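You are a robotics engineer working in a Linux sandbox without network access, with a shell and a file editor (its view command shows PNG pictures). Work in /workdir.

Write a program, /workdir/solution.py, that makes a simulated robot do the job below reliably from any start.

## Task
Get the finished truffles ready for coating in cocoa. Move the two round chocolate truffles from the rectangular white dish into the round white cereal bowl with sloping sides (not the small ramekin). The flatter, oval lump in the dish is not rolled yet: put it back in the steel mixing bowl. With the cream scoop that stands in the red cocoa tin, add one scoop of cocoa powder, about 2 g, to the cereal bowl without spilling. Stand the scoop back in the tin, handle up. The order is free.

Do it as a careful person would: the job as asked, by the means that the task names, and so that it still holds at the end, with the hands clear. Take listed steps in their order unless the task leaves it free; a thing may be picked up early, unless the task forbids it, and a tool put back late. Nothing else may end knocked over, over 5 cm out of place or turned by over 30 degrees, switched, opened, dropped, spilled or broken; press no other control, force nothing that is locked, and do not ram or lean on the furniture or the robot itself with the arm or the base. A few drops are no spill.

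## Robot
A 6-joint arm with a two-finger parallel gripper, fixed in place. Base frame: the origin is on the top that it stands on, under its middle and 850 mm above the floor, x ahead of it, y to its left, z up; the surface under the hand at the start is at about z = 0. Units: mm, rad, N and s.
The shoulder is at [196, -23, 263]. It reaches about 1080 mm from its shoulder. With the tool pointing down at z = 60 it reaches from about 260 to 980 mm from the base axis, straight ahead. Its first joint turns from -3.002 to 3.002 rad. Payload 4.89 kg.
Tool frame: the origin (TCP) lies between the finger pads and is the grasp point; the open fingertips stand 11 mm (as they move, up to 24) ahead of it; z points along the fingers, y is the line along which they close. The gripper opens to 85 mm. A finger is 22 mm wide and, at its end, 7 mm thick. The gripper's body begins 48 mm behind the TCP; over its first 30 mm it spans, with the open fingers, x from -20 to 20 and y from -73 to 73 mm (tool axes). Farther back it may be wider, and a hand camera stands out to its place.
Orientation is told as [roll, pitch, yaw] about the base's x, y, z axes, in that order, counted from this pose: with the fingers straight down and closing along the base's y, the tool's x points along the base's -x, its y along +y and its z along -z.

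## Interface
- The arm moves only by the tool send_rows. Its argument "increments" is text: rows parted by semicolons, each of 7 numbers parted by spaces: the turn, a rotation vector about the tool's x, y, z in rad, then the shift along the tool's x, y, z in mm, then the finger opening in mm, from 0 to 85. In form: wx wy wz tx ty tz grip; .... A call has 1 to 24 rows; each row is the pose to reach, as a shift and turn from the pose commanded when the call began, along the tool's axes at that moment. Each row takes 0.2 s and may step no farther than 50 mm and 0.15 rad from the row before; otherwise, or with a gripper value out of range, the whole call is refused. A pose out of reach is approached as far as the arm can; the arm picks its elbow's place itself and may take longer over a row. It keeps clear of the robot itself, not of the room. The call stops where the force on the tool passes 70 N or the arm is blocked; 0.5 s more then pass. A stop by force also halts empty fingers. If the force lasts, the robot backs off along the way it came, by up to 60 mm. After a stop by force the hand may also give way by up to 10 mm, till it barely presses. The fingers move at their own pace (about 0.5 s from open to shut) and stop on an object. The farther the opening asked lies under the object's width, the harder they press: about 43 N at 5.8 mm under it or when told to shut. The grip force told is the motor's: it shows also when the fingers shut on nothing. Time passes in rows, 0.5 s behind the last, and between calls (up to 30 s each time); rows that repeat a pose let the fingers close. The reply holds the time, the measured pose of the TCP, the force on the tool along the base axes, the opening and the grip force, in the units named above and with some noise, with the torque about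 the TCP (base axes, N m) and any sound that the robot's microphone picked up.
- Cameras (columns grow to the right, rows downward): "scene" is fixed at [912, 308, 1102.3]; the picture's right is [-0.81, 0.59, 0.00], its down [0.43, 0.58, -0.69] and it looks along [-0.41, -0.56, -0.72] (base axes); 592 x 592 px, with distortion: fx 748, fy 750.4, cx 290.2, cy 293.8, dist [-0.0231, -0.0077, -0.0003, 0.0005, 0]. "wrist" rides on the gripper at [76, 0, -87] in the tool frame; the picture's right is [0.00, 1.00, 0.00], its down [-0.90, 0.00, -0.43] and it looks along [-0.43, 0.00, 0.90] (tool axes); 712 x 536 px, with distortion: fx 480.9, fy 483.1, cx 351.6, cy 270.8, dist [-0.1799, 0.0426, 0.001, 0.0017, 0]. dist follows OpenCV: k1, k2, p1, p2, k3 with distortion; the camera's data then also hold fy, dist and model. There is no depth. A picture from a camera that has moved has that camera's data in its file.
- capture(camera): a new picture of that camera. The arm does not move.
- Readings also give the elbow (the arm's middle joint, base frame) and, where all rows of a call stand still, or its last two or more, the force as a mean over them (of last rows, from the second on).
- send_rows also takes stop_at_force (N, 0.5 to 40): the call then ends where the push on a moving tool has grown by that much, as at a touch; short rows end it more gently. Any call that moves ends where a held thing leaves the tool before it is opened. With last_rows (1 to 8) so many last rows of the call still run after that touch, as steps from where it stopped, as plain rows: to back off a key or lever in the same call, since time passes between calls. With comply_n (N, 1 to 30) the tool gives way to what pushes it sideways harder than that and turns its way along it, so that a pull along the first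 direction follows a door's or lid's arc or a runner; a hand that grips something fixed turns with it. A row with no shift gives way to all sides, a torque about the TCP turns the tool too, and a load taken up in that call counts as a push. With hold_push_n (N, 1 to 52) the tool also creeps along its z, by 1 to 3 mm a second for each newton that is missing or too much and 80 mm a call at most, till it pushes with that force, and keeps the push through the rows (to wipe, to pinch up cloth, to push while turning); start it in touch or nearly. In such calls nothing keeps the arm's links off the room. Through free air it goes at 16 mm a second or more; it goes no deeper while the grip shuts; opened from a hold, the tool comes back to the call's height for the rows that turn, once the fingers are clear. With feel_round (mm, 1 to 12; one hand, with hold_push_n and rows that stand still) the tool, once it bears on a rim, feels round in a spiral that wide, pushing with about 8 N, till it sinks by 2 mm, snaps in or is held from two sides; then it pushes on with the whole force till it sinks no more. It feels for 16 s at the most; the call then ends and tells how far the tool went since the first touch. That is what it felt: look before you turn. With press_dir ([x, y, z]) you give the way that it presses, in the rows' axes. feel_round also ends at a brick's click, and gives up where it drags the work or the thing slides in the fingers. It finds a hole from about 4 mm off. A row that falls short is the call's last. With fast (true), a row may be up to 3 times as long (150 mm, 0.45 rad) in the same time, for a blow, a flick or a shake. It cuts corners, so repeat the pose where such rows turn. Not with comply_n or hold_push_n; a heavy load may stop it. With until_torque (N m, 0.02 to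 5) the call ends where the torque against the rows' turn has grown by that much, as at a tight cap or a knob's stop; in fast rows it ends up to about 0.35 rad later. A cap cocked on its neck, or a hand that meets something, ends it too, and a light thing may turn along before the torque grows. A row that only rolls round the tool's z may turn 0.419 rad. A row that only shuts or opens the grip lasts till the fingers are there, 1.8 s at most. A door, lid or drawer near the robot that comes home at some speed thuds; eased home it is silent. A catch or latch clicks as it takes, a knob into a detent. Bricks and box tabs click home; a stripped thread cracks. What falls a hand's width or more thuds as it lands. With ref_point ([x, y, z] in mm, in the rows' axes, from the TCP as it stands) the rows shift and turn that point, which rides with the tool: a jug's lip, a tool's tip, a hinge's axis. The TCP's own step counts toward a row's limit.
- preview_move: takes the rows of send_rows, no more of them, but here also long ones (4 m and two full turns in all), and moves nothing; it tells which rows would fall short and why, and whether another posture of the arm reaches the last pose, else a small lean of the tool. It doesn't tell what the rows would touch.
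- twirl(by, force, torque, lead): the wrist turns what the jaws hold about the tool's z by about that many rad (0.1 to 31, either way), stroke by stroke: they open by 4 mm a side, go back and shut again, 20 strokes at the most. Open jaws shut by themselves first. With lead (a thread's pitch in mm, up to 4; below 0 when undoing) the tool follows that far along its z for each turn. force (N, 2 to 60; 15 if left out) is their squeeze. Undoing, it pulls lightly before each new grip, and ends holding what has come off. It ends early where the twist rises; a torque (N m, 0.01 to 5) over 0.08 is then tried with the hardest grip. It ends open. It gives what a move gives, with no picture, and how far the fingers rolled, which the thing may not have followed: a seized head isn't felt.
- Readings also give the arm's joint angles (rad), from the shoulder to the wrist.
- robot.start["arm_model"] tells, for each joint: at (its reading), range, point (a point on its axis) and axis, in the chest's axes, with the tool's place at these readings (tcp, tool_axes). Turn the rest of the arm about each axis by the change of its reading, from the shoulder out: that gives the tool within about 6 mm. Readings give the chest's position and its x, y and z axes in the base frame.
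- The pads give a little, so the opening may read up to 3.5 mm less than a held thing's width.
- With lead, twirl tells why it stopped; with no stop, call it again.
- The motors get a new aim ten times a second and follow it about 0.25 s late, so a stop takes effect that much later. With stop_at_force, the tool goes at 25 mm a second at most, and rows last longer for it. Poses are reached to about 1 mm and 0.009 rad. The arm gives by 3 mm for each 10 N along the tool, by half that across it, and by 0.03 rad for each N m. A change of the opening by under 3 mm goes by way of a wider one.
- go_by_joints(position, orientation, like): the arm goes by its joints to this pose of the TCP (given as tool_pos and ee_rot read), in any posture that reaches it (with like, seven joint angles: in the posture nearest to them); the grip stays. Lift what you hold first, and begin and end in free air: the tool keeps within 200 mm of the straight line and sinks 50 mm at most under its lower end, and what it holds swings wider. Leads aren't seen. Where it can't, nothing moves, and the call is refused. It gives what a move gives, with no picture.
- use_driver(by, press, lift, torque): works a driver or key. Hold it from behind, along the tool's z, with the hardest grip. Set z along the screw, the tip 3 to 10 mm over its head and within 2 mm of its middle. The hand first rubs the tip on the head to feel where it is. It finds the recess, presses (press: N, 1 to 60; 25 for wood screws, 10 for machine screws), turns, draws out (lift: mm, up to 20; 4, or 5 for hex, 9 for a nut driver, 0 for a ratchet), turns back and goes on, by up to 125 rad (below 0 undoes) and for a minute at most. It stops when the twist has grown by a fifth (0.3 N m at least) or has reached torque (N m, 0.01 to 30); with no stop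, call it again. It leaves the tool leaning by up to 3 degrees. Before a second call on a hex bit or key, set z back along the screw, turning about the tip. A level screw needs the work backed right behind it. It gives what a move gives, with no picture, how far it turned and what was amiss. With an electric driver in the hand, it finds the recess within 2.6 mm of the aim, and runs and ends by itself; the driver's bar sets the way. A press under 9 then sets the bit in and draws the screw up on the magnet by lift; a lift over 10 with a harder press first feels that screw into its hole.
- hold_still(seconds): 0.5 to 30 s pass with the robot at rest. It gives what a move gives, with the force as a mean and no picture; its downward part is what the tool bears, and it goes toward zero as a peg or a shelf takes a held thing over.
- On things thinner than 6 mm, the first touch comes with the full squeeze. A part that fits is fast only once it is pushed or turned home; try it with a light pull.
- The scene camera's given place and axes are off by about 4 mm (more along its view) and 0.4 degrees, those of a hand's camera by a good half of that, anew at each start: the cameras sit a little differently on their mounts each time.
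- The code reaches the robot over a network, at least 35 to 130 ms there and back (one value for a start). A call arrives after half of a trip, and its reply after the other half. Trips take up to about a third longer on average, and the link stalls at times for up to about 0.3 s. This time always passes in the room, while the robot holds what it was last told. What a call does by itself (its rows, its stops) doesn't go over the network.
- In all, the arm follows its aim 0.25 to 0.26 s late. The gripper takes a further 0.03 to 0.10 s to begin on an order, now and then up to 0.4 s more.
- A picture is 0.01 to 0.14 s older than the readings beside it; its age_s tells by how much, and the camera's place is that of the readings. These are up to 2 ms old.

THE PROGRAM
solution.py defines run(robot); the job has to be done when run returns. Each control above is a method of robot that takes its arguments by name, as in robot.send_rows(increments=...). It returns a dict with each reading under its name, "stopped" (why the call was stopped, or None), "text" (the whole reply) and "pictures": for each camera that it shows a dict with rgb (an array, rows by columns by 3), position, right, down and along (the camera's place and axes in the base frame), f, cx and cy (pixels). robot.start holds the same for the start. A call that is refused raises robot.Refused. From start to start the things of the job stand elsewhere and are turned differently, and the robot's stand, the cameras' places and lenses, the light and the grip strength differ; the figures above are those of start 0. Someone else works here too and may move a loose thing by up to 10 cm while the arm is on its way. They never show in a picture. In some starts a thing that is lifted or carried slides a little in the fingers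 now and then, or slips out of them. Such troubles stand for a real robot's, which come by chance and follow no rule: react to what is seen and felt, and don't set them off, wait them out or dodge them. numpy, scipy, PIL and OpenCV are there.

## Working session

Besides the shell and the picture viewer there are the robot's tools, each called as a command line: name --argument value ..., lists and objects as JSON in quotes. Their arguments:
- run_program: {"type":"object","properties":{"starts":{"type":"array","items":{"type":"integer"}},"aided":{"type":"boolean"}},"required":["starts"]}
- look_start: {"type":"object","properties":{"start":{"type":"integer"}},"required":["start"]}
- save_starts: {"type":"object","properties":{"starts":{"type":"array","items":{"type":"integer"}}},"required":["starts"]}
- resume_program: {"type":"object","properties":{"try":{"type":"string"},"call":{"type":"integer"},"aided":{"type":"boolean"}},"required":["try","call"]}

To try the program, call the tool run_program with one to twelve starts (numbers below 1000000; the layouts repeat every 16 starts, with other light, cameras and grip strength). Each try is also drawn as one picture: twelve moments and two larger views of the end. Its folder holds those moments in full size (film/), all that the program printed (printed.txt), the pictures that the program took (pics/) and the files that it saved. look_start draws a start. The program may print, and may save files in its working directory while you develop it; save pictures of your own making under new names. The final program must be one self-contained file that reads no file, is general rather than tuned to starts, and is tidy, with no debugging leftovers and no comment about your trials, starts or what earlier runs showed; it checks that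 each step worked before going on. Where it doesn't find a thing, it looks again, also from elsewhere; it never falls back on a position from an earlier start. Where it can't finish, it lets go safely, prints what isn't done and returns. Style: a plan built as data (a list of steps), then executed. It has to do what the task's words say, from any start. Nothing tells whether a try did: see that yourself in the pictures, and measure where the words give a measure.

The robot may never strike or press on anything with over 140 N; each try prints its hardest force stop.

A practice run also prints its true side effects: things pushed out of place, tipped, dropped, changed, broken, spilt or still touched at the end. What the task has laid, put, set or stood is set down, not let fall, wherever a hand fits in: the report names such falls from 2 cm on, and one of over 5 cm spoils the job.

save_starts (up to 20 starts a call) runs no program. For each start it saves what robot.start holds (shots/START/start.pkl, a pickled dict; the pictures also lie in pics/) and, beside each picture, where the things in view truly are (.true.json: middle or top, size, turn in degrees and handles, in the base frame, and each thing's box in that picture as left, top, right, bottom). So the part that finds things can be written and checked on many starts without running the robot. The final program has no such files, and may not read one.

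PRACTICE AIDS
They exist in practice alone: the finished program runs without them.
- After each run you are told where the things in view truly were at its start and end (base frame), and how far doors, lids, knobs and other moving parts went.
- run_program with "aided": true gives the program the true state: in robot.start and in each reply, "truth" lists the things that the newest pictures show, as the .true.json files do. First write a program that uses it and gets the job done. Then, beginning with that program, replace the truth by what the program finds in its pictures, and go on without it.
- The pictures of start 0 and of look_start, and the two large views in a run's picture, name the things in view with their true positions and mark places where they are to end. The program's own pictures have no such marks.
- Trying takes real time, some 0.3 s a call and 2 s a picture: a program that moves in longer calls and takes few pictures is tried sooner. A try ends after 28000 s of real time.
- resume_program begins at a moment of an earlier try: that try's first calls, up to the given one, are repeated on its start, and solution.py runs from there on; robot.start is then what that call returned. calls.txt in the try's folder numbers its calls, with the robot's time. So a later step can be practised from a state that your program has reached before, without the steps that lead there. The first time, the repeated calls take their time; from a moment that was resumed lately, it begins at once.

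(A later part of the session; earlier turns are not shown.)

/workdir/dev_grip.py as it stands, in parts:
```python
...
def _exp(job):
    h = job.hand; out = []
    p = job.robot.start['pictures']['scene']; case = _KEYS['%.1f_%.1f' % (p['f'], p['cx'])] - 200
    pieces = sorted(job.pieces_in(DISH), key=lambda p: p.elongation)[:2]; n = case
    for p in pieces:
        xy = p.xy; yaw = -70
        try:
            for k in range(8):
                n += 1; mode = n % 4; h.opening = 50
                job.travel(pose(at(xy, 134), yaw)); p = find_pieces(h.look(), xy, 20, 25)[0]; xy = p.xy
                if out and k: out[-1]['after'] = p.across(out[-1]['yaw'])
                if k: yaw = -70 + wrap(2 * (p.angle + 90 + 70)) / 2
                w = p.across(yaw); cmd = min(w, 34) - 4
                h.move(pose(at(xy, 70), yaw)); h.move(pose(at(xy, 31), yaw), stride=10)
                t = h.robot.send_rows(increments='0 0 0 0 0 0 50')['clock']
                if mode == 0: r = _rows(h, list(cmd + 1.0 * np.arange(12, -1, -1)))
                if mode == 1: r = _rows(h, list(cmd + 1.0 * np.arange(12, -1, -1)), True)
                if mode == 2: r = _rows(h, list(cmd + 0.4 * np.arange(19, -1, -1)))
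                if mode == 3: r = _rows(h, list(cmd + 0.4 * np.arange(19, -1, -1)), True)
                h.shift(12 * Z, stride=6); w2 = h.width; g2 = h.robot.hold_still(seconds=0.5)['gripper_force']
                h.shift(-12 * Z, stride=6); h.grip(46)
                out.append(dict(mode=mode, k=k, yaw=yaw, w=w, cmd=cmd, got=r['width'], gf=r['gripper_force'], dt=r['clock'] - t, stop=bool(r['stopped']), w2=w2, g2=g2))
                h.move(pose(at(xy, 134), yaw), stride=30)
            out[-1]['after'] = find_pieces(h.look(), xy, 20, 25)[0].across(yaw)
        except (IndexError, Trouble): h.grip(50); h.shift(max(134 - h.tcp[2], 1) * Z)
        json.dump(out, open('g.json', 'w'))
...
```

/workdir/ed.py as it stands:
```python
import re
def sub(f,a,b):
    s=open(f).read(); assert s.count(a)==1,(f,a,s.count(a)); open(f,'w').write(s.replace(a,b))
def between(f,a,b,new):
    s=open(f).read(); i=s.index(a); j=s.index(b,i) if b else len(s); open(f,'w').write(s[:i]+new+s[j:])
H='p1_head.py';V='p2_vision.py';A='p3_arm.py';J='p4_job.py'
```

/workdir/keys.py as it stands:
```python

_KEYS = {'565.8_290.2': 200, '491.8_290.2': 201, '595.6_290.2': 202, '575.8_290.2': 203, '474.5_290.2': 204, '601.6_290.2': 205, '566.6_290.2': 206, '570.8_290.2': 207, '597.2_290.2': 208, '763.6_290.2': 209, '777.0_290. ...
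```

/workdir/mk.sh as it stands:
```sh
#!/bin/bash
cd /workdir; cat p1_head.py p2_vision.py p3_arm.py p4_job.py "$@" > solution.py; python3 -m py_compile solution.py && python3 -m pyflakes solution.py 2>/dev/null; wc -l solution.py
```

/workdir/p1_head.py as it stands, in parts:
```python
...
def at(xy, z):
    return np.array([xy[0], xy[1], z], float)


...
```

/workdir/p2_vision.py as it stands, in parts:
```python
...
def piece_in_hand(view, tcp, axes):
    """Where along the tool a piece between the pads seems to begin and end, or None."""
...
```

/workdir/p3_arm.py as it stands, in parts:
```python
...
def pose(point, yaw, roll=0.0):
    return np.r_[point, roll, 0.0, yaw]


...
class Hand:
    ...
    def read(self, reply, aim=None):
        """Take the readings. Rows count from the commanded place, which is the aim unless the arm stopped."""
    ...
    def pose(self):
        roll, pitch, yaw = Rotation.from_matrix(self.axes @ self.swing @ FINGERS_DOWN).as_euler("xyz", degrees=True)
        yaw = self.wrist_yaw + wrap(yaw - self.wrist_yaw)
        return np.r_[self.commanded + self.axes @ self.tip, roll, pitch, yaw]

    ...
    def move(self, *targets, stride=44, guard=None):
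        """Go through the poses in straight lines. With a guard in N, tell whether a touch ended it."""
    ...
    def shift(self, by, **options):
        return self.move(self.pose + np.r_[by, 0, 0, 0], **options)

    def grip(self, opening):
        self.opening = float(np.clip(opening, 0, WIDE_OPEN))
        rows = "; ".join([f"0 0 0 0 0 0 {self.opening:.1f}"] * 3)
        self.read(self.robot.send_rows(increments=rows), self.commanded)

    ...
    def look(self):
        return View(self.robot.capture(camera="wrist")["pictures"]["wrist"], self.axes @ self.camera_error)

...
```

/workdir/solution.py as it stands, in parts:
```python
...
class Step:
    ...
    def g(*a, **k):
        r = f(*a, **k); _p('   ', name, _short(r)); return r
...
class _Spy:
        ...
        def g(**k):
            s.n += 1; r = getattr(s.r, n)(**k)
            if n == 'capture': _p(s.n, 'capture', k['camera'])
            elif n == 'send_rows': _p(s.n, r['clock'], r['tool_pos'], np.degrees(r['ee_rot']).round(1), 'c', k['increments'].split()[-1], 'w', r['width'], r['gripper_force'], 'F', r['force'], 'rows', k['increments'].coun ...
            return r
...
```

View /workdir/v/a.png

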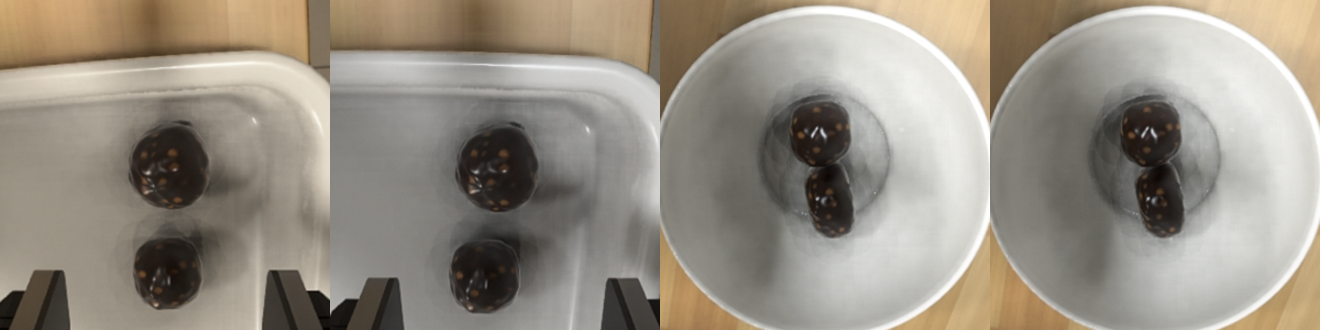

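```bash
cd /workdir && python3 - <<'EOF'
import glob,json,numpy as np
for run in ('018','023'):
    A=[]
    for f in sorted(glob.glob(f'runs/{run}_*/g.json')): A+=json.load(open(f))
    A=[a for a in A if 'after' in a]
    for m in sorted({a['mode'] for a in A}):
        B=sorted([a for a in A if a['mode']==m],key=lambda a:a['after']-a['cmd'])
        print(run,'mode',m,len(B),'stops',sum(a['stop'] for a in B))
        for n,f in (('after-cmd',lambda a:a['after']-a['cmd']),('got-cmd',lambda a:a['got']-a['cmd']),('dt',lambda a:a['dt'])):
            print('  %-9s'%n,' '.join('%4.1f'%f(a) for a in B[:14]),'...',' '.join('%4.1f'%f(a) for a in B[14::5]))
EOF
ls runs/018_start*/ | head -12; grep -n "mode ==" runs/018_start200/solution.py 2>/dev/null | head
```

```text
018 mode 0 16 stops 0
  after-cmd -1.3 -0.8 -0.4 -0.2  0.6  0.7  0.9  0.9  1.2  1.5  2.2  2.2  2.2  2.3 ...  2.6
  got-cmd   -1.7 -2.3 -1.7 -1.8 -0.3 -1.4 -2.0 -1.5 -2.0  0.0  0.2  0.4  0.3 -0.5 ...  0.1
  dt         1.6  1.4  1.6  1.5  1.6  1.6  2.0  1.6  1.6  1.4  1.4  1.4  1.4  1.3 ...  1.4
018 mode 1 16 stops 1
  after-cmd -1.7 -1.5 -0.4 -0.1 -0.0  0.4  0.5  1.6  2.1  2.2  2.6  2.7  2.7  2.7 ...  2.8
  got-cmd   -2.3  0.2 -1.4 -2.7 -1.4 -0.6 -0.2  0.4 -0.3  0.6  0.7 -0.1  0.3 -0.3 ...  0.1
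  dt         2.8  2.8  2.8  7.3  3.0  7.4  7.4  2.8  2.8  2.8  2.8  2.8  2.7  2.8 ...  2.8
018 mode 2 16 stops 0
  after-cmd -0.5 -0.3  0.5  0.5  0.6  0.9  0.9  1.0  1.2  1.2  1.3  1.3  1.9  2.2 ...  3.1
  got-cmd   -0.9 -0.7 -2.0 -1.3 -1.8 -0.0 -0.1 -1.5  0.2  0.1 -1.4 -0.0 -0.7 -0.5 ...  0.4
  dt         2.3 26.0  2.2  2.2  2.5  2.4  2.3  2.2  2.2  2.4  2.4  2.2  2.2  2.5 ...  7.0
018 mode 3 16 stops 0
  after-cmd  0.3  0.5  0.7  1.4  1.4  1.6  2.0  2.1  2.2  2.3  2.4  2.6  2.9  2.9 ...  2.9
  got-cmd    0.3 -0.7 -0.8  0.3  0.9 -0.6  0.5  0.4  0.9 -0.2 -1.2  0.8 -0.1  0.2 ...  0.7
  dt         4.9  4.5  4.8  4.6  4.4 10.6  4.6  5.9  4.4  9.4  4.4  5.1  4.4  4.2 ...  4.4
023 mode 0 44 stops 1
  after-cmd -3.3 -2.3 -2.0 -0.8 -0.7 -0.7 -0.5 -0.3 -0.2 -0.1  0.1  0.3  0.4  0.6 ...  0.7  1.1  1.8  2.3  2.9  3.1
  got-cmd    0.7 -0.1  0.5 -0.1  0.1  0.4 -1.3 -2.3 -2.2 -2.0 -2.1 -1.8 -1.2  1.0 ...  0.9  0.3  0.7 -0.3  0.2  0.8
  dt         4.0  4.7  4.5  4.2  4.6  3.8  3.9  3.9  4.4  4.0  4.2  9.4  4.1  4.2 ...  4.7  4.3  4.4  3.8  3.8  4.4
023 mode 1 45 stops 0
  after-cmd -3.2 -2.7 -1.3 -0.0 -0.0  0.2  0.3  0.4  0.5  0.6  0.8  0.9  1.0  1.1 ...  1.1  1.7  1.8  2.1  2.8  3.1  4.0
  got-cmd    0.6 -2.3  0.8 -0.7  0.5 -2.0 -1.4  0.0  0.5 -1.9  0.7 -0.4  0.1  0.2 ...  0.1 -0.2  0.0  0.2 -0.5  0.2  0.7
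  dt         4.7  4.2  5.0  4.6  4.3  4.6  5.6  4.4  4.7  4.6  5.5  3.9  5.2  4.8 ... 10.3  4.7  4.3  4.5  4.6  4.6  4.6
023 mode 2 44 stops 2
  after-cmd -4.2 -2.9 -2.1 -1.9 -1.1 -0.9 -0.8 -0.7 -0.5 -0.4 -0.3 -0.2 -0.1 -0.0 ...  0.2  0.8  1.2  2.0  2.3  2.6
  got-cmd   -0.0  0.0  0.4  0.1 -0.4 -1.8  0.9  0.4 -2.0  0.3  0.5  0.7  0.2 -0.3 ... -0.9  0.2  1.3  0.9 -0.0 -0.0
  dt         6.1  6.2  6.2  5.8  5.8  5.6  5.5  6.5  5.6  6.2  5.8  5.6  6.5  5.6 ...  5.6  5.6  5.7  5.6  5.6  5.6
023 mode 3 44 stops 0
  after-cmd -3.3 -2.9 -2.2 -1.9 -1.5 -0.5 -0.3  0.2  0.4  0.5  0.5  0.6  0.6  0.8 ...  0.8  1.3  1.5  1.9  2.2  2.8
  got-cmd    0.4  0.6  0.4 -0.2  0.8 -1.0 -2.6  0.3  0.7 -1.4 -2.5  0.1  0.8 -0.3 ... -1.9 -0.3 -1.3 -0.7 -0.1  0.5
  dt         6.7  6.4  6.0  6.3  5.6  5.9  6.0  5.6  6.0  6.0 10.3  6.4  6.1  6.9 ...  6.0  5.6  5.4  6.0 10.4  5.6
runs/018_start200/:
calls.txt
film
film.png
g.json
log.txt
pics
printed.txt
solution.py

runs/018_start201/:
calls.txt
1070:            if mode == 0: r = _rows(h, [cmd])
1071:            if mode == 1: _rows(h, [cmd + 7]); r = _rows(h, [cmd])
1072:            if mode == 2: r = _rows(h, list(cmd + 3.3 * np.arange(4, -1, -1)))
1073:            if mode == 3: r = _rows(h, list(cmd + 1.0 * np.arange(12, -1, -1)), True)
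```

```bash
cd /workdir && cat > dev_air.py <<'EOF'

import json
def run(robot):
    out = []; rng = np.random.default_rng(1)
    def go(rows):
        r = robot.send_rows(increments='; '.join(f'0 0 0 {x} 0 0 {w:.2f}' for x, w in rows)); return r
    t = 0; sign = 1
    for k in range(150):
        mode = k % 5; cmd = rng.uniform(26, 30)
        w0 = rng.uniform(34, 85) if mode == 2 else rng.uniform(3.2, 8) + cmd if mode == 3 else 46
        r0 = go([(0, w0)] * 2)
        if mode == 0: r = go([(0, cmd)])
        if mode == 1: r = go([(0, cmd + max(i, 0)) for i in range(12, -3, -1)])
        if mode == 2: sign = -sign; r = go([(5 * sign, cmd)])
        if mode == 3: r = go([(0, cmd)])
        if mode == 4: sign = -sign; r = go([(sign * (13 - i) * 1.5, cmd + i) for i in range(12, -1, -1)])
        r2 = robot.hold_still(seconds=0.5)
        out.append(dict(mode=mode, w0=w0, got0=r0['width'], cmd=cmd, got=r['width'], gf=r['gripper_force'], dt=r['clock'] - r0['clock'], w2=r2['width']))
        if k < 5: open('text.txt', 'a').write(r['text'] + '\n\n')
    json.dump(out, open('g.json', 'w'))
EOF
./mk.sh dev_air.py
```

```text
1155 solution.py
```

run_program --starts '[200,201,202,203]'

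```text
start 200: the program ran to its end; ended at 628 s after 450 calls; force stops 0; side effects: none; picture: runs/040_start200/film.png
truly, at the start (base frame, mm): chocolate truffle middle [688.0, -537.0, 20.0]; cereal bowl middle [612.0, -327.0, 34.0], turned -156.0 degrees; chocolate truffle middle [683.0, -587.0, 21.0]; truffle mix lump middle [633.0, -636.0, 16.0]; steel mixing bowl middle [247.0, -613.0, 55.0], turned 6.0 degrees; cream scoop middle [507.0, -150.0, 96.0], turned 180.0 degrees; red cocoa tin middle [530.0, -150.0, 74.0], turned -90.0 degrees; chocolate truffle mix middle [249.0, -610.0, 17.0]; food processor bowl middle [333.0, -261.0, 73.0], turned -155.0 degrees; wooden spatula middle [367.0, -249.0, 85.0], turned 10.0 degrees
truly, at the end (base frame, mm): chocolate truffle middle [688.0, -537.0, 20.0]; cereal bowl middle [612.0, -327.0, 34.0], turned -156.0 degrees; chocolate truffle middle [683.0, -587.0, 21.0]; truffle mix lump middle [633.0, -636.0, 16.0]; steel mixing bowl middle [247.0, -613.0, 55.0], turned 6.0 degrees; cream scoop middle [507.0, -150.0, 96.0], turned 180.0 degrees; red cocoa tin middle [530.0, -150.0, 74.0], turned -90.0 degrees

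start 201: the program ran to its end; ended at 672 s after 450 calls; force stops 0; side effects: none; picture: runs/040_start201/film.png
truly, at the start (base frame, mm): chocolate truffle middle [688.0, -487.0, 20.0]; cereal bowl middle [635.0, -264.0, 34.0], turned -164.0 degrees; chocolate truffle middle [683.0, -537.0, 21.0]; truffle mix lump middle [633.0, -586.0, 16.0]; steel mixing bowl middle [320.0, -583.0, 55.0], turned 89.0 degrees; cream scoop middle [507.0, -100.0, 96.0], turned 180.0 degrees; red cocoa tin middle [530.0, -100.0, 74.0], turned -90.0 degrees; wooden spatula middle [367.0, -199.0, 85.0], turned 10.0 degrees; food processor bowl middle [333.0, -211.0, 73.0], turned -155.0 degrees; chocolate truffle mix middle [317.0, -581.0, 17.0]
truly, at the end (base frame, mm): chocolate truffle middle [688.0, -487.0, 20.0]; cereal bowl middle [635.0, -264.0, 34.0], turned -164.0 degrees; chocolate truffle middle [683.0, -537.0, 21.0]; truffle mix lump middle [633.0, -586.0, 16.0]; steel mixing bowl middle [320.0, -583.0, 55.0], turned 89.0 degrees; cream scoop middle [507.0, -100.0, 96.0], turned 180.0 degrees; red cocoa tin middle [530.0, -100.0, 74.0], turned -90.0 degrees; food processor bowl middle [333.0, -211.0, 73.0], turned -155.0 degrees; wooden spatula middle [367.0, -199.0, 85.0], turned 10.0 degrees

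start 202: the program ran to its end; ended at 667 s after 450 calls; force stops 0; side effects: none; picture: runs/040_start202/film.png
truly, at the start (base frame, mm): chocolate truffle middle [688.0, -538.0, 20.0]; cereal bowl middle [615.0, -355.0, 34.0], turned 13.0 degrees; chocolate truffle middle [683.0, -588.0, 21.0]; truffle mix lump middle [633.0, -636.0, 16.0]; steel mixing bowl middle [283.0, -599.0, 55.0], turned 97.0 degrees; cream scoop middle [507.0, -150.0, 96.0], turned 180.0 degrees; red cocoa tin middle [530.0, -150.0, 74.0], turned -90.0 degrees; wooden spatula middle [366.0, -249.0, 85.0], turned 10.0 degrees; food processor bowl middle [333.0, -261.0, 73.0], turned -155.0 degrees; sponge middle [330.0, 0.0, 16.0]
truly, at the end (base frame, mm): chocolate truffle middle [688.0, -538.0, 20.0]; cereal bowl middle [615.0, -355.0, 34.0], turned 13.0 degrees; chocolate truffle middle [683.0, -588.0, 21.0]; truffle mix lump middle [633.0, -636.0, 16.0]; steel mixing bowl middle [283.0, -599.0, 55.0], turned 97.0 degrees; cream scoop middle [507.0, -150.0, 96.0], turned 180.0 degrees; red cocoa tin middle [530.0, -150.0, 74.0], turned -90.0 degrees; cocoa tin top [530.0, -150.0, 4.0], turned -90.0 degrees; wooden spatula middle [366.0, -249.0, 85.0], turned 10.0 degrees; teaspoon middle [190.0, 0.0, 7.0], turned -75.0 degrees; food processor bowl middle [333.0, -261.0, 73.0], turned -155.0 degrees; sponge middle [330.0, 0.0, 16.0]

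start 203: the program ran to its end; ended at 666 s after 450 calls; force stops 0; side effects: none; picture: runs/040_start203/film.png
truly, at the start (base frame, mm): chocolate truffle middle [688.0, -437.0, 20.0]; cereal bowl middle [667.0, -243.0, 34.0], turned 84.0 degrees; chocolate truffle middle [683.0, -487.0, 21.0]; truffle mix lump middle [633.0, -536.0, 16.0]; steel mixing bowl middle [285.0, -509.0, 55.0], turned -75.0 degrees; cream scoop middle [507.0, -50.0, 96.0], turned 180.0 degrees; red cocoa tin middle [530.0, -50.0, 74.0], turned -90.0 degrees; cocoa tin top [530.0, -50.0, 4.0], turned -90.0 degrees; wooden spatula middle [367.0, -149.0, 85.0], turned 10.0 degrees; food processor bowl middle [333.0, -161.0, 73.0], turned -155.0 degrees
truly, at the end (base frame, mm): chocolate truffle middle [688.0, -437.0, 20.0]; cereal bowl middle [667.0, -243.0, 34.0], turned 84.0 degrees; chocolate truffle middle [683.0, -487.0, 21.0]; truffle mix lump middle [633.0, -536.0, 16.0]; steel mixing bowl middle [285.0, -509.0, 55.0], turned -75.0 degrees; cream scoop middle [507.0, -50.0, 96.0], turned 180.0 degrees; red cocoa tin middle [530.0, -50.0, 74.0], turned -90.0 degrees; wooden spatula middle [367.0, -149.0, 85.0], turned 10.0 degrees; food processor bowl middle [333.0, -161.0, 73.0], turned -155.0 degrees; teaspoon middle [190.0, 100.0, 7.0], turned -75.0 degrees; sponge middle [330.0, 100.0, 16.0]
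```

```bash
cd /workdir; cat runs/040_start200/text.txt | cut -c1-400 | head -24; python3 - <<'EOF'
import glob,json,numpy as np
np.set_printoptions(suppress=True,linewidth=160)
A=[]
for f in sorted(glob.glob('runs/040_*/g.json')): A+=json.load(open(f))
for m in range(5):
    B=[a for a in A if a['mode']==m]
    print('mode',m,len(B))
    for n,f in (('got-cmd',lambda a:a['got']-a['cmd']),('w2-cmd',lambda a:a['w2']-a['cmd']),('dt',lambda a:a['dt'])):
        print('  %-8s'%n,np.percentile([f(a) for a in B],[0,2,5,10,25,50,75,90,95,98,100]).round(1))
B=sorted([a for a in A if a['mode']==2],key=lambda a:a['w0'])
print(' '.join('%d:%.1f/%.1f'%(a['w0']-a['cmd'],a['got']-a['cmd'],a['w2']-a['cmd']) for a in B[::2]))
EOF
```

```text
clock: 2.2
tool_pos: [93.7, -460.6, 361.0]
ee_rot: [0.0, 0.0, 0.0]
force: [0.0, -0.7, 0.3]
mean force: [-0.21, 0.09, 0.26]
wrist_torque: [-0.01, 0.0, -0.01]
width: 28.6
gripper_force: 0.1
joint angles: [-1.792, -0.096, 0.0, 1.881, 1.784, 1.571, -1.792]
elbow: [74.0, 38.3, 687.5]
joints allow a turn about the tool's z of: [4.712, -1.222]
chest position: [0.0, -0.0, 263.1]
chest axes: [[1.0, 0.0, 0.0], [0.0, 1.0, 0.0], [0.0, 0.0, 1.0]]

clock: 8.7
tool_pos: [93.8, -460.6, 361.1]
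ee_rot: [0.0, 0.0, 0.0]
force: [-0.8, 0.0, 0.0]
mean force: [-0.04, -0.13, 0.19]
wrist_torque: [0.01, -0.01, 0.0]
width: 30.4
gripper_force: 0.1
joint angles: [-1.792, -0.096, 0.0, 1.88, 1.782, 1.571, -1.792]
elbow: [74.0, 38.3, 687.5]
mode 0 120
  got-cmd  [-0.8 -0.6 -0.5 -0.5 -0.3  0.   0.3  0.4  0.5  0.7  0.8]
  w2-cmd   [-0.8 -0.6 -0.5 -0.5 -0.3  0.   0.3  0.4  0.5  0.7  0.8]
  dt       [0.9 0.9 0.9 0.9 1.  1.  1.  1.1 1.1 1.3 1.4]
mode 1 120
  got-cmd  [-0.8 -0.7 -0.5 -0.3 -0.2  0.1  0.3  0.6  0.7  0.8  1.1]
  w2-cmd   [-0.8 -0.7 -0.5 -0.3 -0.2  0.1  0.3  0.6  0.7  0.8  1.1]
  dt       [3.6 3.6 3.7 3.8 4.1 4.5 4.6 4.7 4.9 5.  5.1]
mode 2 120
  got-cmd  [-0.6 -0.5 -0.4 -0.4 -0.2  0.   0.4  0.6  0.7  0.8  0.9]
  w2-cmd   [-0.6 -0.5 -0.4 -0.4 -0.2  0.   0.4  0.6  0.7  0.8  0.9]
  dt       [0.7 0.8 0.8 0.8 1.1 1.3 1.3 1.3 1.4 1.4 1.4]
mode 3 120
  got-cmd  [-0.7 -0.6 -0.6 -0.5 -0.3 -0.   0.2  0.5  0.5  0.6  0.9]
  w2-cmd   [-0.7 -0.6 -0.6 -0.5 -0.3 -0.   0.2  0.5  0.5  0.6  0.9]
  dt       [0.7 0.8 0.8 0.8 0.9 1.  1.  1.1 1.3 1.3 1.3]
mode 4 120
  got-cmd  [-0.8 -0.6 -0.5 -0.4 -0.1  0.2  6.4  7.7  8.1 10.1 12. ]
  w2-cmd   [-0.8 -0.6 -0.5 -0.4 -0.1  0.2  6.4  7.6  7.8  8.3 12. ]
  dt       [0.9 1.6 1.7 1.8 2.4 3.3 3.7 3.8 3.8 3.9 4. ]
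11:0.0/0.0 11:-0.1/-0.1 11:0.5/0.5 11:0.4/0.4 13:-0.5/-0.5 13:0.3/0.3 13:-0.1/-0.1 13:-0.2/-0.2 14:-0.3/-0.3 14:-0.2/-0.2 17:-0.4/-0.4 17:0.4/0.4 18:-0.1/-0.1 18:0.4/0.4 21:-0.4/-0.4 21:-0.0/-0.0 23:0.4/0.4 23:-0.1/-0.1 22:0.3/0.3 22:0.1/0.1 23:-0.0/-0.0 23:0.1/0.1 23:-0.2/-0.2 23:0.8/0.8 27:-0.4/-0.4 27:-0.3/-0.3 28:-0.3/-0.3 28:-0.2/-0.2 25:0.3/0.3 25:0.0/0.0 27:0.4/0.4 27:-0.4/-0.4 29:0.4/0.4 29:0.1/0.1 28:0.5/0.5 28:0.4/0.4 30:0.1/0.1 30:0.7/0.7 31:-0.5/-0.5 31:0.5/0.5 35:0.3/0.3 35:-0.1/-0.1 35:0.4/0.4 35:-0.1/-0.1 38:-0.0/-0.0 38:0.3/0.3 41:0.0/0.0 41:0.7/0.7 46:-0.5/-0.5 46:-0.0/-0.0 55:-0.3/-0.3 55:0.0/0.0 53:0.3/0.3 53:0.1/0.1 56:-0.2/-0.2 56:-0.1/-0.1 55:-0.4/-0.4 55:-0.3/-0.3 58:0.2/0.2 58:0.4/0.4
```

```bash
cd /workdir && python3 - <<'EOF'
from ed import *
import shutil; shutil.copy('dev_grip.py','dev_grip2.py')
between('dev_grip2.py',"                t = h.robot","                h.shift(12","""                if mode == 2: h.grip(w + 3)
                t = h.robot.hold_still(seconds=0.5)['clock']
                def go(xs):
                    h.opening = cmd; r = h.robot.send_rows(increments='; '.join(f'0 0 0 0 0 {x} {cmd:.1f}' for x in xs)); h.read(r); return r
                if mode in (0, 2): r = go([0])
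                if mode == 1: r = go([-3])
                if mode == 3: r = go([-1.2, -2.4, -3.6, -6, -9, -12])
""")
sub('dev_grip2.py','range(8)','range(10)')
sub('dev_grip2.py',"h.shift(12 * Z, stride=6); w2","h.move(pose(at(xy, 44), yaw), stride=6); w2")
sub('dev_grip2.py',"h.shift(-12 * Z, stride=6); h.grip(46)","held = piece_in_hand(h.look(), h.tcp, h.axes); h.move(pose(at(xy, 31), yaw), stride=6); h.grip(46)")
sub('dev_grip2.py',"w2=w2, g2=g2))","w2=w2, g2=g2, e=None if held is None else list(map(float, held))))")
EOF
./mk.sh dev.py keys.py dev_grip2.py
```

```text
1212 solution.py
```

run_program --starts '[200,201,202,203,204,205,206,207,208,209,210,211]'

```text
start 200: the program ran to its end; ended at 407 s after 280 calls; force stops 0; side effects: none; picture: runs/041_start200/film.png
truly, at the start (base frame, mm): chocolate truffle middle [688.0, -537.0, 20.0]; cereal bowl middle [612.0, -327.0, 34.0], turned -156.0 degrees; chocolate truffle middle [683.0, -587.0, 21.0]; truffle mix lump middle [633.0, -636.0, 16.0]; steel mixing bowl middle [247.0, -613.0, 55.0], turned 6.0 degrees; cream scoop middle [507.0, -150.0, 96.0], turned 180.0 degrees; red cocoa tin middle [530.0, -150.0, 74.0], turned -90.0 degrees; chocolate truffle mix middle [249.0, -610.0, 17.0]; food processor bowl middle [333.0, -261.0, 73.0], turned -155.0 degrees; wooden spatula middle [367.0, -249.0, 85.0], turned 10.0 degrees
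truly, at the end (base frame, mm): chocolate truffle middle [689.0, -537.0, 19.0]; cereal bowl middle [612.0, -327.0, 34.0], turned -156.0 degrees; chocolate truffle middle [679.0, -593.0, 18.0]; steel mixing bowl middle [247.0, -613.0, 55.0], turned 6.0 degrees; cream scoop middle [507.0, -150.0, 96.0], turned 180.0 degrees; red cocoa tin middle [530.0, -150.0, 74.0], turned -90.0 degrees; white ceramic dish middle [638.0, -617.0, 26.0], turned -90.0 degrees
All done.

start 201: the program ran to its end; ended at 409 s after 287 calls; force stops 0; side effects: none; picture: runs/041_start201/film.png
truly, at the start (base frame, mm): chocolate truffle middle [688.0, -487.0, 20.0]; cereal bowl middle [635.0, -264.0, 34.0], turned -164.0 degrees; chocolate truffle middle [683.0, -537.0, 21.0]; truffle mix lump middle [633.0, -586.0, 16.0]; steel mixing bowl middle [320.0, -583.0, 55.0], turned 89.0 degrees; cream scoop middle [507.0, -100.0, 96.0], turned 180.0 degrees; red cocoa tin middle [530.0, -100.0, 74.0], turned -90.0 degrees; wooden spatula middle [367.0, -199.0, 85.0], turned 10.0 degrees; food processor bowl middle [333.0, -211.0, 73.0], turned -155.0 degrees; chocolate truffle mix middle [317.0, -581.0, 17.0]
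truly, at the end (base frame, mm): chocolate truffle middle [696.0, -494.0, 19.0]; cereal bowl middle [635.0, -264.0, 34.0], turned -164.0 degrees; chocolate truffle middle [687.0, -545.0, 17.0]; truffle mix lump middle [318.0, -583.0, 40.0]; steel mixing bowl middle [320.0, -583.0, 55.0], turned 89.0 degrees; cream scoop middle [507.0, -100.0, 96.0], turned 180.0 degrees; red cocoa tin middle [530.0, -100.0, 74.0], turned -90.0 degrees; white ceramic dish middle [638.0, -570.0, 26.0], turned -91.0 degrees; chocolate truffle mix middle [317.0, -581.0, 16.0]
All done.

start 202: the program ran to its end; ended at 399 s after 279 calls; force stops 0; side effects: none; picture: runs/041_start202/film.png
truly, at the start (base frame, mm): chocolate truffle middle [688.0, -538.0, 20.0]; cereal bowl middle [615.0, -355.0, 34.0], turned 13.0 degrees; chocolate truffle middle [683.0, -588.0, 21.0]; truffle mix lump middle [633.0, -636.0, 16.0]; steel mixing bowl middle [283.0, -599.0, 55.0], turned 97.0 degrees; cream scoop middle [507.0, -150.0, 96.0], turned 180.0 degrees; red cocoa tin middle [530.0, -150.0, 74.0], turned -90.0 degrees; wooden spatula middle [366.0, -249.0, 85.0], turned 10.0 degrees; food processor bowl middle [333.0, -261.0, 73.0], turned -155.0 degrees; sponge middle [330.0, 0.0, 16.0]
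truly, at the end (base frame, mm): chocolate truffle middle [692.0, -537.0, 19.0]; cereal bowl middle [615.0, -355.0, 34.0], turned 13.0 degrees; chocolate truffle middle [680.0, -594.0, 21.0]; truffle mix lump middle [276.0, -588.0, 39.0]; steel mixing bowl middle [283.0, -599.0, 55.0], turned 97.0 degrees; cream scoop middle [507.0, -150.0, 96.0], turned 180.0 degrees; red cocoa tin middle [530.0, -150.0, 74.0], turned -90.0 degrees; white ceramic dish middle [638.0, -617.0, 26.0], turned -90.0 degrees; chocolate truffle mix middle [280.0, -598.0, 16.0]
All done.

start 203: the program ran to its end; ended at 126 s after 78 calls; force stops 0; side effects: none; picture: runs/041_start203/film.png
truly, at the start (base frame, mm): chocolate truffle middle [688.0, -437.0, 20.0]; cereal bowl middle [667.0, -243.0, 34.0], turned 84.0 degrees; chocolate truffle middle [683.0, -487.0, 21.0]; truffle mix lump middle [633.0, -536.0, 16.0]; steel mixing bowl middle [285.0, -509.0, 55.0], turned -75.0 degrees; cream scoop middle [507.0, -50.0, 96.0], turned 180.0 degrees; red cocoa tin middle [530.0, -50.0, 74.0], turned -90.0 degrees; cocoa tin top [530.0, -50.0, 4.0], turned -90.0 degrees; wooden spatula middle [367.0, -149.0, 85.0], turned 10.0 degrees; food processor bowl middle [333.0, -161.0, 73.0], turned -155.0 degrees
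truly, at the end (base frame, mm): chocolate truffle middle [691.0, -428.0, 19.0]; cereal bowl middle [667.0, -243.0, 34.0], turned 84.0 degrees; chocolate truffle middle [682.0, -488.0, 20.0]; truffle mix lump middle [287.0, -511.0, 40.0]; steel mixing bowl middle [285.0, -509.0, 55.0], turned -75.0 degrees; cream scoop middle [507.0, -50.0, 96.0], turned 180.0 degrees; red cocoa tin middle [530.0, -50.0, 74.0], turned -90.0 degrees; white ceramic dish middle [639.0, -517.0, 26.0], turned -90.0 degrees; chocolate truffle mix middle [288.0, -510.0, 16.0]; wooden spatula middle [367.0, -149.0, 85.0], turned 10.0 degrees; food processor bowl middle [333.0, -161.0, 73.0], turned -155.0 degrees
exp: the arm did not reach its aim
Not done: exp

start 204: the program ran to its end; ended at 427 s after 296 calls; force stops 0; side effects: none; picture: runs/041_start204/film.png
truly, at the start (base frame, mm): chocolate truffle middle [688.0, -487.0, 20.0]; cereal bowl middle [587.0, -306.0, 34.0], turned -104.0 degrees; chocolate truffle middle [683.0, -537.0, 21.0]; truffle mix lump middle [633.0, -586.0, 16.0]; steel mixing bowl middle [298.0, -585.0, 55.0], turned -70.0 degrees; cream scoop middle [507.0, -100.0, 96.0], turned 180.0 degrees; red cocoa tin middle [530.0, -100.0, 74.0], turned -90.0 degrees; cocoa tin top [530.0, -100.0, 4.0], turned -90.0 degrees; wooden spatula middle [367.0, -199.0, 85.0], turned 10.0 degrees; sponge middle [330.0, 50.0, 16.0]; food processor bowl middle [333.0, -211.0, 73.0], turned -155.0 degrees
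truly, at the end (base frame, mm): chocolate truffle middle [688.0, -472.0, 17.0]; cereal bowl middle [587.0, -306.0, 34.0], turned -104.0 degrees; chocolate truffle middle [684.0, -520.0, 19.0]; truffle mix lump middle [298.0, -585.0, 40.0]; steel mixing bowl middle [298.0, -585.0, 55.0], turned -70.0 degrees; cream scoop middle [507.0, -100.0, 96.0], turned 180.0 degrees; red cocoa tin middle [530.0, -100.0, 74.0], turned -90.0 degrees; white ceramic dish middle [640.0, -561.0, 26.0], turned -89.0 degrees; chocolate truffle mix middle [301.0, -586.0, 16.0]
put the lump back in the mixing bowl: the piece is not in the fingers
All done.

start 205: the program ran to its end; ended at 390 s after 280 calls; force stops 0; side effects: none; picture: runs/041_start205/film.png
truly, at the start (base frame, mm): chocolate truffle middle [688.0, -488.0, 20.0]; cereal bowl middle [597.0, -264.0, 34.0], turned 133.0 degrees; chocolate truffle middle [683.0, -538.0, 21.0]; truffle mix lump middle [633.0, -586.0, 16.0]; steel mixing bowl middle [313.0, -552.0, 55.0], turned -67.0 degrees; cream scoop middle [507.0, -100.0, 96.0], turned 180.0 degrees; red cocoa tin middle [530.0, -100.0, 74.0], turned -90.0 degrees; cocoa tin top [530.0, -100.0, 4.0], turned -90.0 degrees; wooden spatula middle [366.0, -199.0, 85.0], turned 10.0 degrees
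truly, at the end (base frame, mm): chocolate truffle middle [685.0, -483.0, 19.0]; cereal bowl middle [597.0, -264.0, 34.0], turned 133.0 degrees; chocolate truffle middle [675.0, -536.0, 20.0]; truffle mix lump middle [321.0, -563.0, 37.0]; steel mixing bowl middle [313.0, -552.0, 55.0], turned -67.0 degrees; cream scoop middle [507.0, -100.0, 96.0], turned 180.0 degrees; red cocoa tin middle [530.0, -100.0, 74.0], turned -90.0 degrees; white ceramic dish middle [638.0, -564.0, 26.0], turned -89.0 degrees; chocolate truffle mix middle [316.0, -553.0, 16.0]; wooden spatula middle [366.0, -199.0, 85.0], turned 10.0 degrees; food processor bowl middle [333.0, -211.0, 73.0], turned -155.0 degrees
All done.

start 206: the program ran to its end; ended at 395 s after 282 calls; force stops 0; side effects: none; picture: runs/041_start206/film.png
truly, at the start (base frame, mm): chocolate truffle middle [688.0, -487.0, 20.0]; cereal bowl middle [571.0, -263.0, 34.0], turned 99.0 degrees; chocolate truffle middle [683.0, -537.0, 21.0]; truffle mix lump middle [633.0, -586.0, 16.0]; steel mixing bowl middle [316.0, -599.0, 55.0], turned -101.0 degrees; cream scoop middle [507.0, -100.0, 96.0], turned 180.0 degrees; red cocoa tin middle [530.0, -100.0, 74.0], turned -90.0 degrees; wooden spatula middle [367.0, -199.0, 85.0], turned 10.0 degrees; food processor bowl middle [333.0, -211.0, 73.0], turned -155.0 degrees
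truly, at the end (base frame, mm): chocolate truffle middle [689.0, -493.0, 19.0]; cereal bowl middle [571.0, -263.0, 34.0], turned 99.0 degrees; chocolate truffle middle [680.0, -551.0, 19.0]; steel mixing bowl middle [316.0, -599.0, 55.0], turned -101.0 degrees; cream scoop middle [507.0, -100.0, 96.0], turned 180.0 degrees; red cocoa tin middle [530.0, -100.0, 74.0], turned -90.0 degrees; white ceramic dish middle [638.0, -571.0, 26.0], turned -91.0 degrees; chocolate truffle mix middle [318.0, -601.0, 16.0]
All done.

start 207: the program ran to its end; ended at 403 s after 280 calls; force stops 0; side effects: none; picture: runs/041_start207/film.png
truly, at the start (base frame, mm): chocolate truffle middle [688.0, -488.0, 20.0]; cereal bowl middle [647.0, -324.0, 34.0], turned -80.0 degrees; chocolate truffle middle [683.0, -538.0, 21.0]; truffle mix lump middle [633.0, -586.0, 16.0]; steel mixing bowl middle [165.0, -553.0, 55.0], turned 97.0 degrees; cream scoop middle [507.0, -100.0, 96.0], turned 180.0 degrees; red cocoa tin middle [530.0, -100.0, 74.0], turned -90.0 degrees; cocoa tin top [530.0, -100.0, 4.0], turned -90.0 degrees; chocolate truffle mix middle [162.0, -552.0, 17.0]
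truly, at the end (base frame, mm): chocolate truffle middle [682.0, -483.0, 19.0]; cereal bowl middle [647.0, -324.0, 34.0], turned -80.0 degrees; chocolate truffle middle [672.0, -530.0, 20.0]; truffle mix lump middle [163.0, -553.0, 39.0]; steel mixing bowl middle [165.0, -553.0, 55.0], turned 97.0 degrees; cream scoop middle [507.0, -100.0, 96.0], turned 180.0 degrees; red cocoa tin middle [530.0, -100.0, 74.0], turned -90.0 degrees; white ceramic dish middle [638.0, -564.0, 26.0], turned -89.0 degrees; wooden spatula middle [366.0, -199.0, 85.0], turned 10.0 degrees; food processor bowl middle [333.0, -211.0, 73.0], turned -155.0 degrees
All done.

start 208: the program ran to its end; ended at 258 s after 174 calls; force stops 1, the hardest at 77 N; side effects: none; picture: runs/041_start208/film.png
truly, at the start (base frame, mm): chocolate truffle middle [688.0, -537.0, 20.0]; cereal bowl middle [636.0, -379.0, 34.0], turned 5.0 degrees; chocolate truffle middle [683.0, -587.0, 21.0]; truffle mix lump middle [633.0, -636.0, 16.0]; steel mixing bowl middle [248.0, -574.0, 55.0], turned 81.0 degrees; cream scoop middle [507.0, -150.0, 96.0], turned 180.0 degrees; red cocoa tin middle [530.0, -150.0, 74.0], turned -90.0 degrees; sponge middle [330.0, 0.0, 16.0]; wooden spatula middle [367.0, -249.0, 85.0], turned 10.0 degrees
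truly, at the end (base frame, mm): chocolate truffle middle [703.0, -552.0, 18.0]; cereal bowl middle [636.0, -379.0, 34.0], turned 5.0 degrees; chocolate truffle middle [696.0, -604.0, 20.0]; truffle mix lump middle [246.0, -567.0, 40.0]; steel mixing bowl middle [248.0, -574.0, 55.0], turned 80.0 degrees; cream scoop middle [507.0, -150.0, 96.0], turned 180.0 degrees; red cocoa tin middle [530.0, -150.0, 74.0], turned -90.0 degrees; white ceramic dish middle [642.0, -643.0, 26.0], turned -96.0 degrees; wooden spatula middle [367.0, -249.0, 85.0], turned 10.0 degrees; food processor bowl middle [333.0, -261.0, 73.0], turned -155.0 degrees
All done.

start 209: the program ran to its end; ended at 422 s after 288 calls; force stops 0; side effects: none; picture: runs/041_start209/film.png
truly, at the start (base frame, mm): chocolate truffle middle [688.0, -537.0, 20.0]; cereal bowl middle [686.0, -288.0, 34.0], turned -8.0 degrees; chocolate truffle middle [683.0, -587.0, 21.0]; truffle mix lump middle [633.0, -636.0, 16.0]; steel mixing bowl middle [280.0, -658.0, 55.0], turned 179.0 degrees; cream scoop middle [507.0, -150.0, 96.0], turned 180.0 degrees; red cocoa tin middle [530.0, -150.0, 74.0], turned -90.0 degrees; wooden spatula middle [367.0, -249.0, 85.0], turned 10.0 degrees; food processor bowl middle [333.0, -261.0, 73.0], turned -155.0 degrees; chocolate truffle mix middle [278.0, -661.0, 17.0]
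truly, at the end (base frame, mm): chocolate truffle middle [684.0, -521.0, 19.0]; cereal bowl middle [686.0, -288.0, 34.0], turned -8.0 degrees; chocolate truffle middle [684.0, -574.0, 19.0]; steel mixing bowl middle [280.0, -658.0, 55.0], turned 179.0 degrees; cream scoop middle [507.0, -150.0, 96.0], turned 180.0 degrees; red cocoa tin middle [530.0, -150.0, 74.0], turned -90.0 degrees; white ceramic dish middle [639.0, -607.0, 26.0], turned -87.0 degrees; chocolate truffle mix middle [278.0, -661.0, 16.0]
All done.

start 210: the program ran to its end; ended at 395 s after 280 calls; force stops 0; side effects: none; picture: runs/041_start210/film.png
truly, at the start (base frame, mm): chocolate truffle middle [688.0, -488.0, 20.0]; cereal bowl middle [628.0, -304.0, 34.0], turned -97.0 degrees; chocolate truffle middle [683.0, -538.0, 21.0]; truffle mix lump middle [633.0, -586.0, 16.0]; steel mixing bowl middle [151.0, -516.0, 55.0], turned 85.0 degrees; cream scoop middle [507.0, -100.0, 96.0], turned 180.0 degrees; red cocoa tin middle [530.0, -100.0, 74.0], turned -90.0 degrees; wooden spatula middle [366.0, -199.0, 85.0], turned 10.0 degrees; food processor bowl middle [333.0, -211.0, 73.0], turned -155.0 degrees; chocolate truffle mix middle [148.0, -514.0, 17.0]
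truly, at the end (base frame, mm): chocolate truffle middle [693.0, -476.0, 19.0]; cereal bowl middle [628.0, -304.0, 34.0], turned -97.0 degrees; chocolate truffle middle [693.0, -532.0, 17.0]; steel mixing bowl middle [151.0, -516.0, 55.0], turned 85.0 degrees; cream scoop middle [507.0, -100.0, 96.0], turned 180.0 degrees; red cocoa tin middle [530.0, -100.0, 74.0], turned -90.0 degrees; white ceramic dish middle [641.0, -562.0, 26.0], turned -89.0 degrees; wooden spatula middle [366.0, -199.0, 85.0], turned 10.0 degrees; food processor bowl middle [333.0, -211.0, 73.0], turned -155.0 degrees
All done.

start 211: the program ran to its end; ended at 272 s after 182 calls; force stops 0; side effects: none; picture: runs/041_start211/film.png
truly, at the start (base frame, mm): chocolate truffle middle [688.0, -537.0, 20.0]; cereal bowl middle [684.0, -234.0, 34.0], turned -177.0 degrees; chocolate truffle middle [683.0, -587.0, 21.0]; truffle mix lump middle [633.0, -636.0, 16.0]; steel mixing bowl middle [342.0, -577.0, 55.0], turned 94.0 degrees; cream scoop middle [507.0, -150.0, 96.0], turned 180.0 degrees; red cocoa tin middle [530.0, -150.0, 74.0], turned -90.0 degrees; wooden spatula middle [367.0, -249.0, 85.0], turned 10.0 degrees; food processor bowl middle [333.0, -261.0, 73.0], turned -155.0 degrees
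truly, at the end (base frame, mm): chocolate truffle middle [687.0, -537.0, 21.0]; cereal bowl middle [684.0, -234.0, 34.0], turned -177.0 degrees; chocolate truffle middle [685.0, -600.0, 20.0]; steel mixing bowl middle [342.0, -577.0, 55.0], turned 94.0 degrees; cream scoop middle [507.0, -150.0, 96.0], turned 180.0 degrees; red cocoa tin middle [530.0, -150.0, 74.0], turned -90.0 degrees; white ceramic dish middle [638.0, -633.0, 26.0], turned -93.0 degrees; chocolate truffle mix middle [339.0, -575.0, 16.0]; wooden spatula middle [367.0, -249.0, 85.0], turned 10.0 degrees; food processor bowl middle [333.0, -261.0, 73.0], turned -155.0 degrees
All done.
```

```bash
cd /workdir && cat > gs2.py <<'EOF'
import glob,json,numpy as np,sys
A=[]
for f in sorted(glob.glob(f'runs/{sys.argv[1]}_*/g.json')): A+=json.load(open(f))
A=[a for a in A if 'after' in a]
for m in sorted({a['mode'] for a in A}):
    B=sorted([a for a in A if a['mode']==m],key=lambda a:a['after']-a['cmd'])
    print('mode',m,len(B),'stops',sum(a['stop'] for a in B),'notheld',sum(a['e'] is None or a['e'][0]>-6 for a in B))
    for n,f in (('after-cmd',lambda a:a['after']-a['cmd']),('got-cmd',lambda a:a['got']-a['cmd']),('w2-cmd',lambda a:a['w2']-a['cmd']),('g2',lambda a:a['g2']),('e',lambda a:a['e'][0] if a['e'] else 9),('dt',lambda a:a['dt'])):
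        print('  %-9s'%n,' '.join(('%4.0f' if n=='e' else '%4.1f')%f(a) for a in B[:18]),'...',' '.join(('%4.0f' if n=='e' else '%4.1f')%f(a) for a in B[18::4]))
EOF
python3 gs2.py 041
```

```text
mode 0 50 stops 0 notheld 1
  after-cmd -5.6 -1.9 -1.1 -1.0 -0.9 -0.6 -0.5 -0.5 -0.3 -0.3 -0.0  0.0  0.1  0.2  0.2  0.2  0.3  0.4 ...  0.4  0.8  1.0  1.3  1.6  2.2  2.4  3.0
  got-cmd    0.5 -0.2  0.5  0.1 -1.7  0.3 -2.0 -1.4 -0.2 -2.0 -1.7 -0.1 -1.1  0.6  0.1  0.5  0.4 -0.1 ... -0.3  0.0  0.7  0.7  0.0  0.5  0.6  0.3
  w2-cmd     0.5 -0.2  0.5 -0.7 -1.6  0.3 -2.0 -1.4 -0.2 -2.0 -2.0 -0.1 -1.3  0.6  0.1  0.5  0.4 -0.1 ... -0.3  0.0 -0.0  0.2  0.0  0.5  0.1  0.3
  g2         0.5  0.3  0.6  0.0  0.8  0.1  1.1  0.4  0.3  1.0  1.4  0.5  0.8  0.3  0.3  0.2  0.1  0.3 ...  0.7  0.7  0.4  0.3  0.5  1.4  0.0  0.3
  e          -30  -11   -8  -12  -12  -30  -23  -10   -6  -30  -11  -10  -11   -7  -30  -11   -5   -8 ...  -11  -11  -11   -9  -10  -16   -7   -9
  dt         1.0  1.0  1.0  0.9  1.3  1.0  1.1  1.0  0.9  1.2  1.1  0.9  1.2  1.0  1.0  1.0  1.0  1.1 ...  1.0  1.2  0.9  1.0  0.9  1.0  1.0  1.0
mode 1 51 stops 0 notheld 3
  after-cmd -6.2 -1.3 -0.9 -0.7 -0.5 -0.4 -0.4 -0.2 -0.0 -0.0  0.0  0.2  0.2  0.2  0.3  0.3  0.4  0.5 ...  0.6  0.8  1.2  1.8  1.9  2.2  2.3  2.7  3.8
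  got-cmd    0.7 -1.5 -2.5  0.0  0.0 -1.7 -1.7  0.6  0.3 -1.1  0.3 -2.1 -0.3  0.4  0.0 -0.9 -1.9  0.4 ...  0.3 -0.3  0.0  0.0  0.2  0.3  0.1  0.4  0.8
  w2-cmd     0.7 -1.5 -3.0  0.0  0.0 -1.7 -1.7  0.6  0.3 -1.1  0.3 -2.1 -0.3  0.4  0.0 -0.9 -1.9  0.4 ... -0.1 -0.3  0.0  0.0  0.4  0.3  0.1  0.4  0.8
  g2         0.3  1.4  1.0  0.3  0.0  1.0  1.4  0.0  0.1  0.2  0.0  0.8  0.2  0.1  0.0  1.2  0.6  0.2 ...  0.2  0.4  0.4  0.8  0.6  1.1  0.8  0.7  0.3
  e          -30   -9   -8  -12   -4  -11  -10   -1   -7  -10   -1   -9   -9  -10  -30   -9  -10  -30 ...  -30   -6  -10   -8  -30  -10   -8   -8   -8
  dt         0.8  0.8  1.2  1.0  1.3  0.8  0.8  1.3  0.8  1.3  0.8  0.8  1.2  0.8  0.8  0.8  1.3  0.8 ...  1.3  1.3  0.8  0.8  0.8  1.3  1.2  1.3  1.3
mode 2 51 stops 0 notheld 0
  after-cmd -2.1 -1.1 -0.9 -0.5 -0.4 -0.1 -0.1 -0.0  0.2  0.2  0.2  0.3  0.3  0.4  0.4  0.4  0.5  0.5 ...  0.5  0.8  1.0  1.1  1.6  1.9  2.4  2.7  3.4
  got-cmd   -0.0 -2.2 -2.6 -0.5 -2.1 -0.4  0.6  0.4  0.2 -0.1 -0.3  0.2  0.1  0.8 -1.1  0.5 -1.6  0.0 ...  0.3 -0.4  0.3  1.0 -0.1  0.2  0.1  0.5  0.3
  w2-cmd    -0.0 -2.2 -2.9 -0.5 -2.1 -0.4  0.6  0.3  0.2 -0.1 -0.3  0.2  0.1 -2.4 -1.1  0.1 -1.6  0.0 ...  0.3 -0.4 -0.1  0.6 -0.1  0.2  0.1  0.5  0.3
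  g2         0.1  0.9  1.3  0.7  0.8  0.6  0.4  0.1  0.4  0.4  0.1  0.7  0.0  1.0  1.2  1.1  1.0  0.7 ...  0.6  0.6  0.9  0.6  0.4  0.8  1.0  1.0  0.5
  e          -14   -8  -13  -12  -30  -12   -9   -9  -30  -30   -9  -12   -9  -12   -9  -10  -13   -8 ...  -11  -11  -11  -11   -9  -13  -30  -11  -10
  dt         0.9  1.2  1.0  1.0  1.2  5.6  1.0  1.0  1.0  1.0  1.0  1.0  0.9  0.8  1.0  1.2  1.2  1.0 ...  1.0  1.0  1.0  1.0  1.0  1.0  0.9  1.0  1.0
mode 3 50 stops 0 notheld 3
  after-cmd -2.3 -1.4 -1.2 -0.8 -0.5 -0.5 -0.3 -0.3 -0.1 -0.1 -0.0  0.1  0.1  0.2  0.2  0.3  0.4  0.4 ...  0.5  0.9  1.4  1.6  2.0  2.4  2.5  2.6
  got-cmd   -0.2 -2.0  0.0  0.1  0.0 -1.5 -0.5 -0.6  0.0 -1.9  0.1  0.2  0.3 -0.5  0.3  0.5 -0.1  0.6 ...  0.0  0.5  0.0 -0.1  0.1  0.2  0.2  0.1
  w2-cmd    -0.2 -2.0  0.0  0.1  0.0 -1.5 -0.5 -0.6  0.0 -1.9  0.1  0.2  0.3 -0.5  0.3  0.5 -0.1  0.6 ...  0.0  0.5  0.0 -0.1  0.1  0.2  0.2  0.1
  g2         0.6  0.7  0.0  0.8  0.0  0.7  0.5  0.0  0.1  0.6  0.1  0.5  0.0  0.2  0.3  0.1  0.0  0.3 ...  0.5  0.2  1.2  0.4  0.9  0.4  0.1  0.6
  e           -9  -10   -9   -9    1  -30  -11  -11  -11   -9  -10   -3   -9   -9   -9   -8   -8  -30 ...  -30   -9   -8  -12  -10  -11  -10   -9
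  dt         1.8  1.8  1.8  1.7  1.8  1.8  1.8  1.8  1.7  1.8  1.8  1.8  1.8  1.7  1.8  1.8  1.8  1.8 ...  1.7  1.8  1.8  1.8  1.8  1.8  1.8  1.7
```

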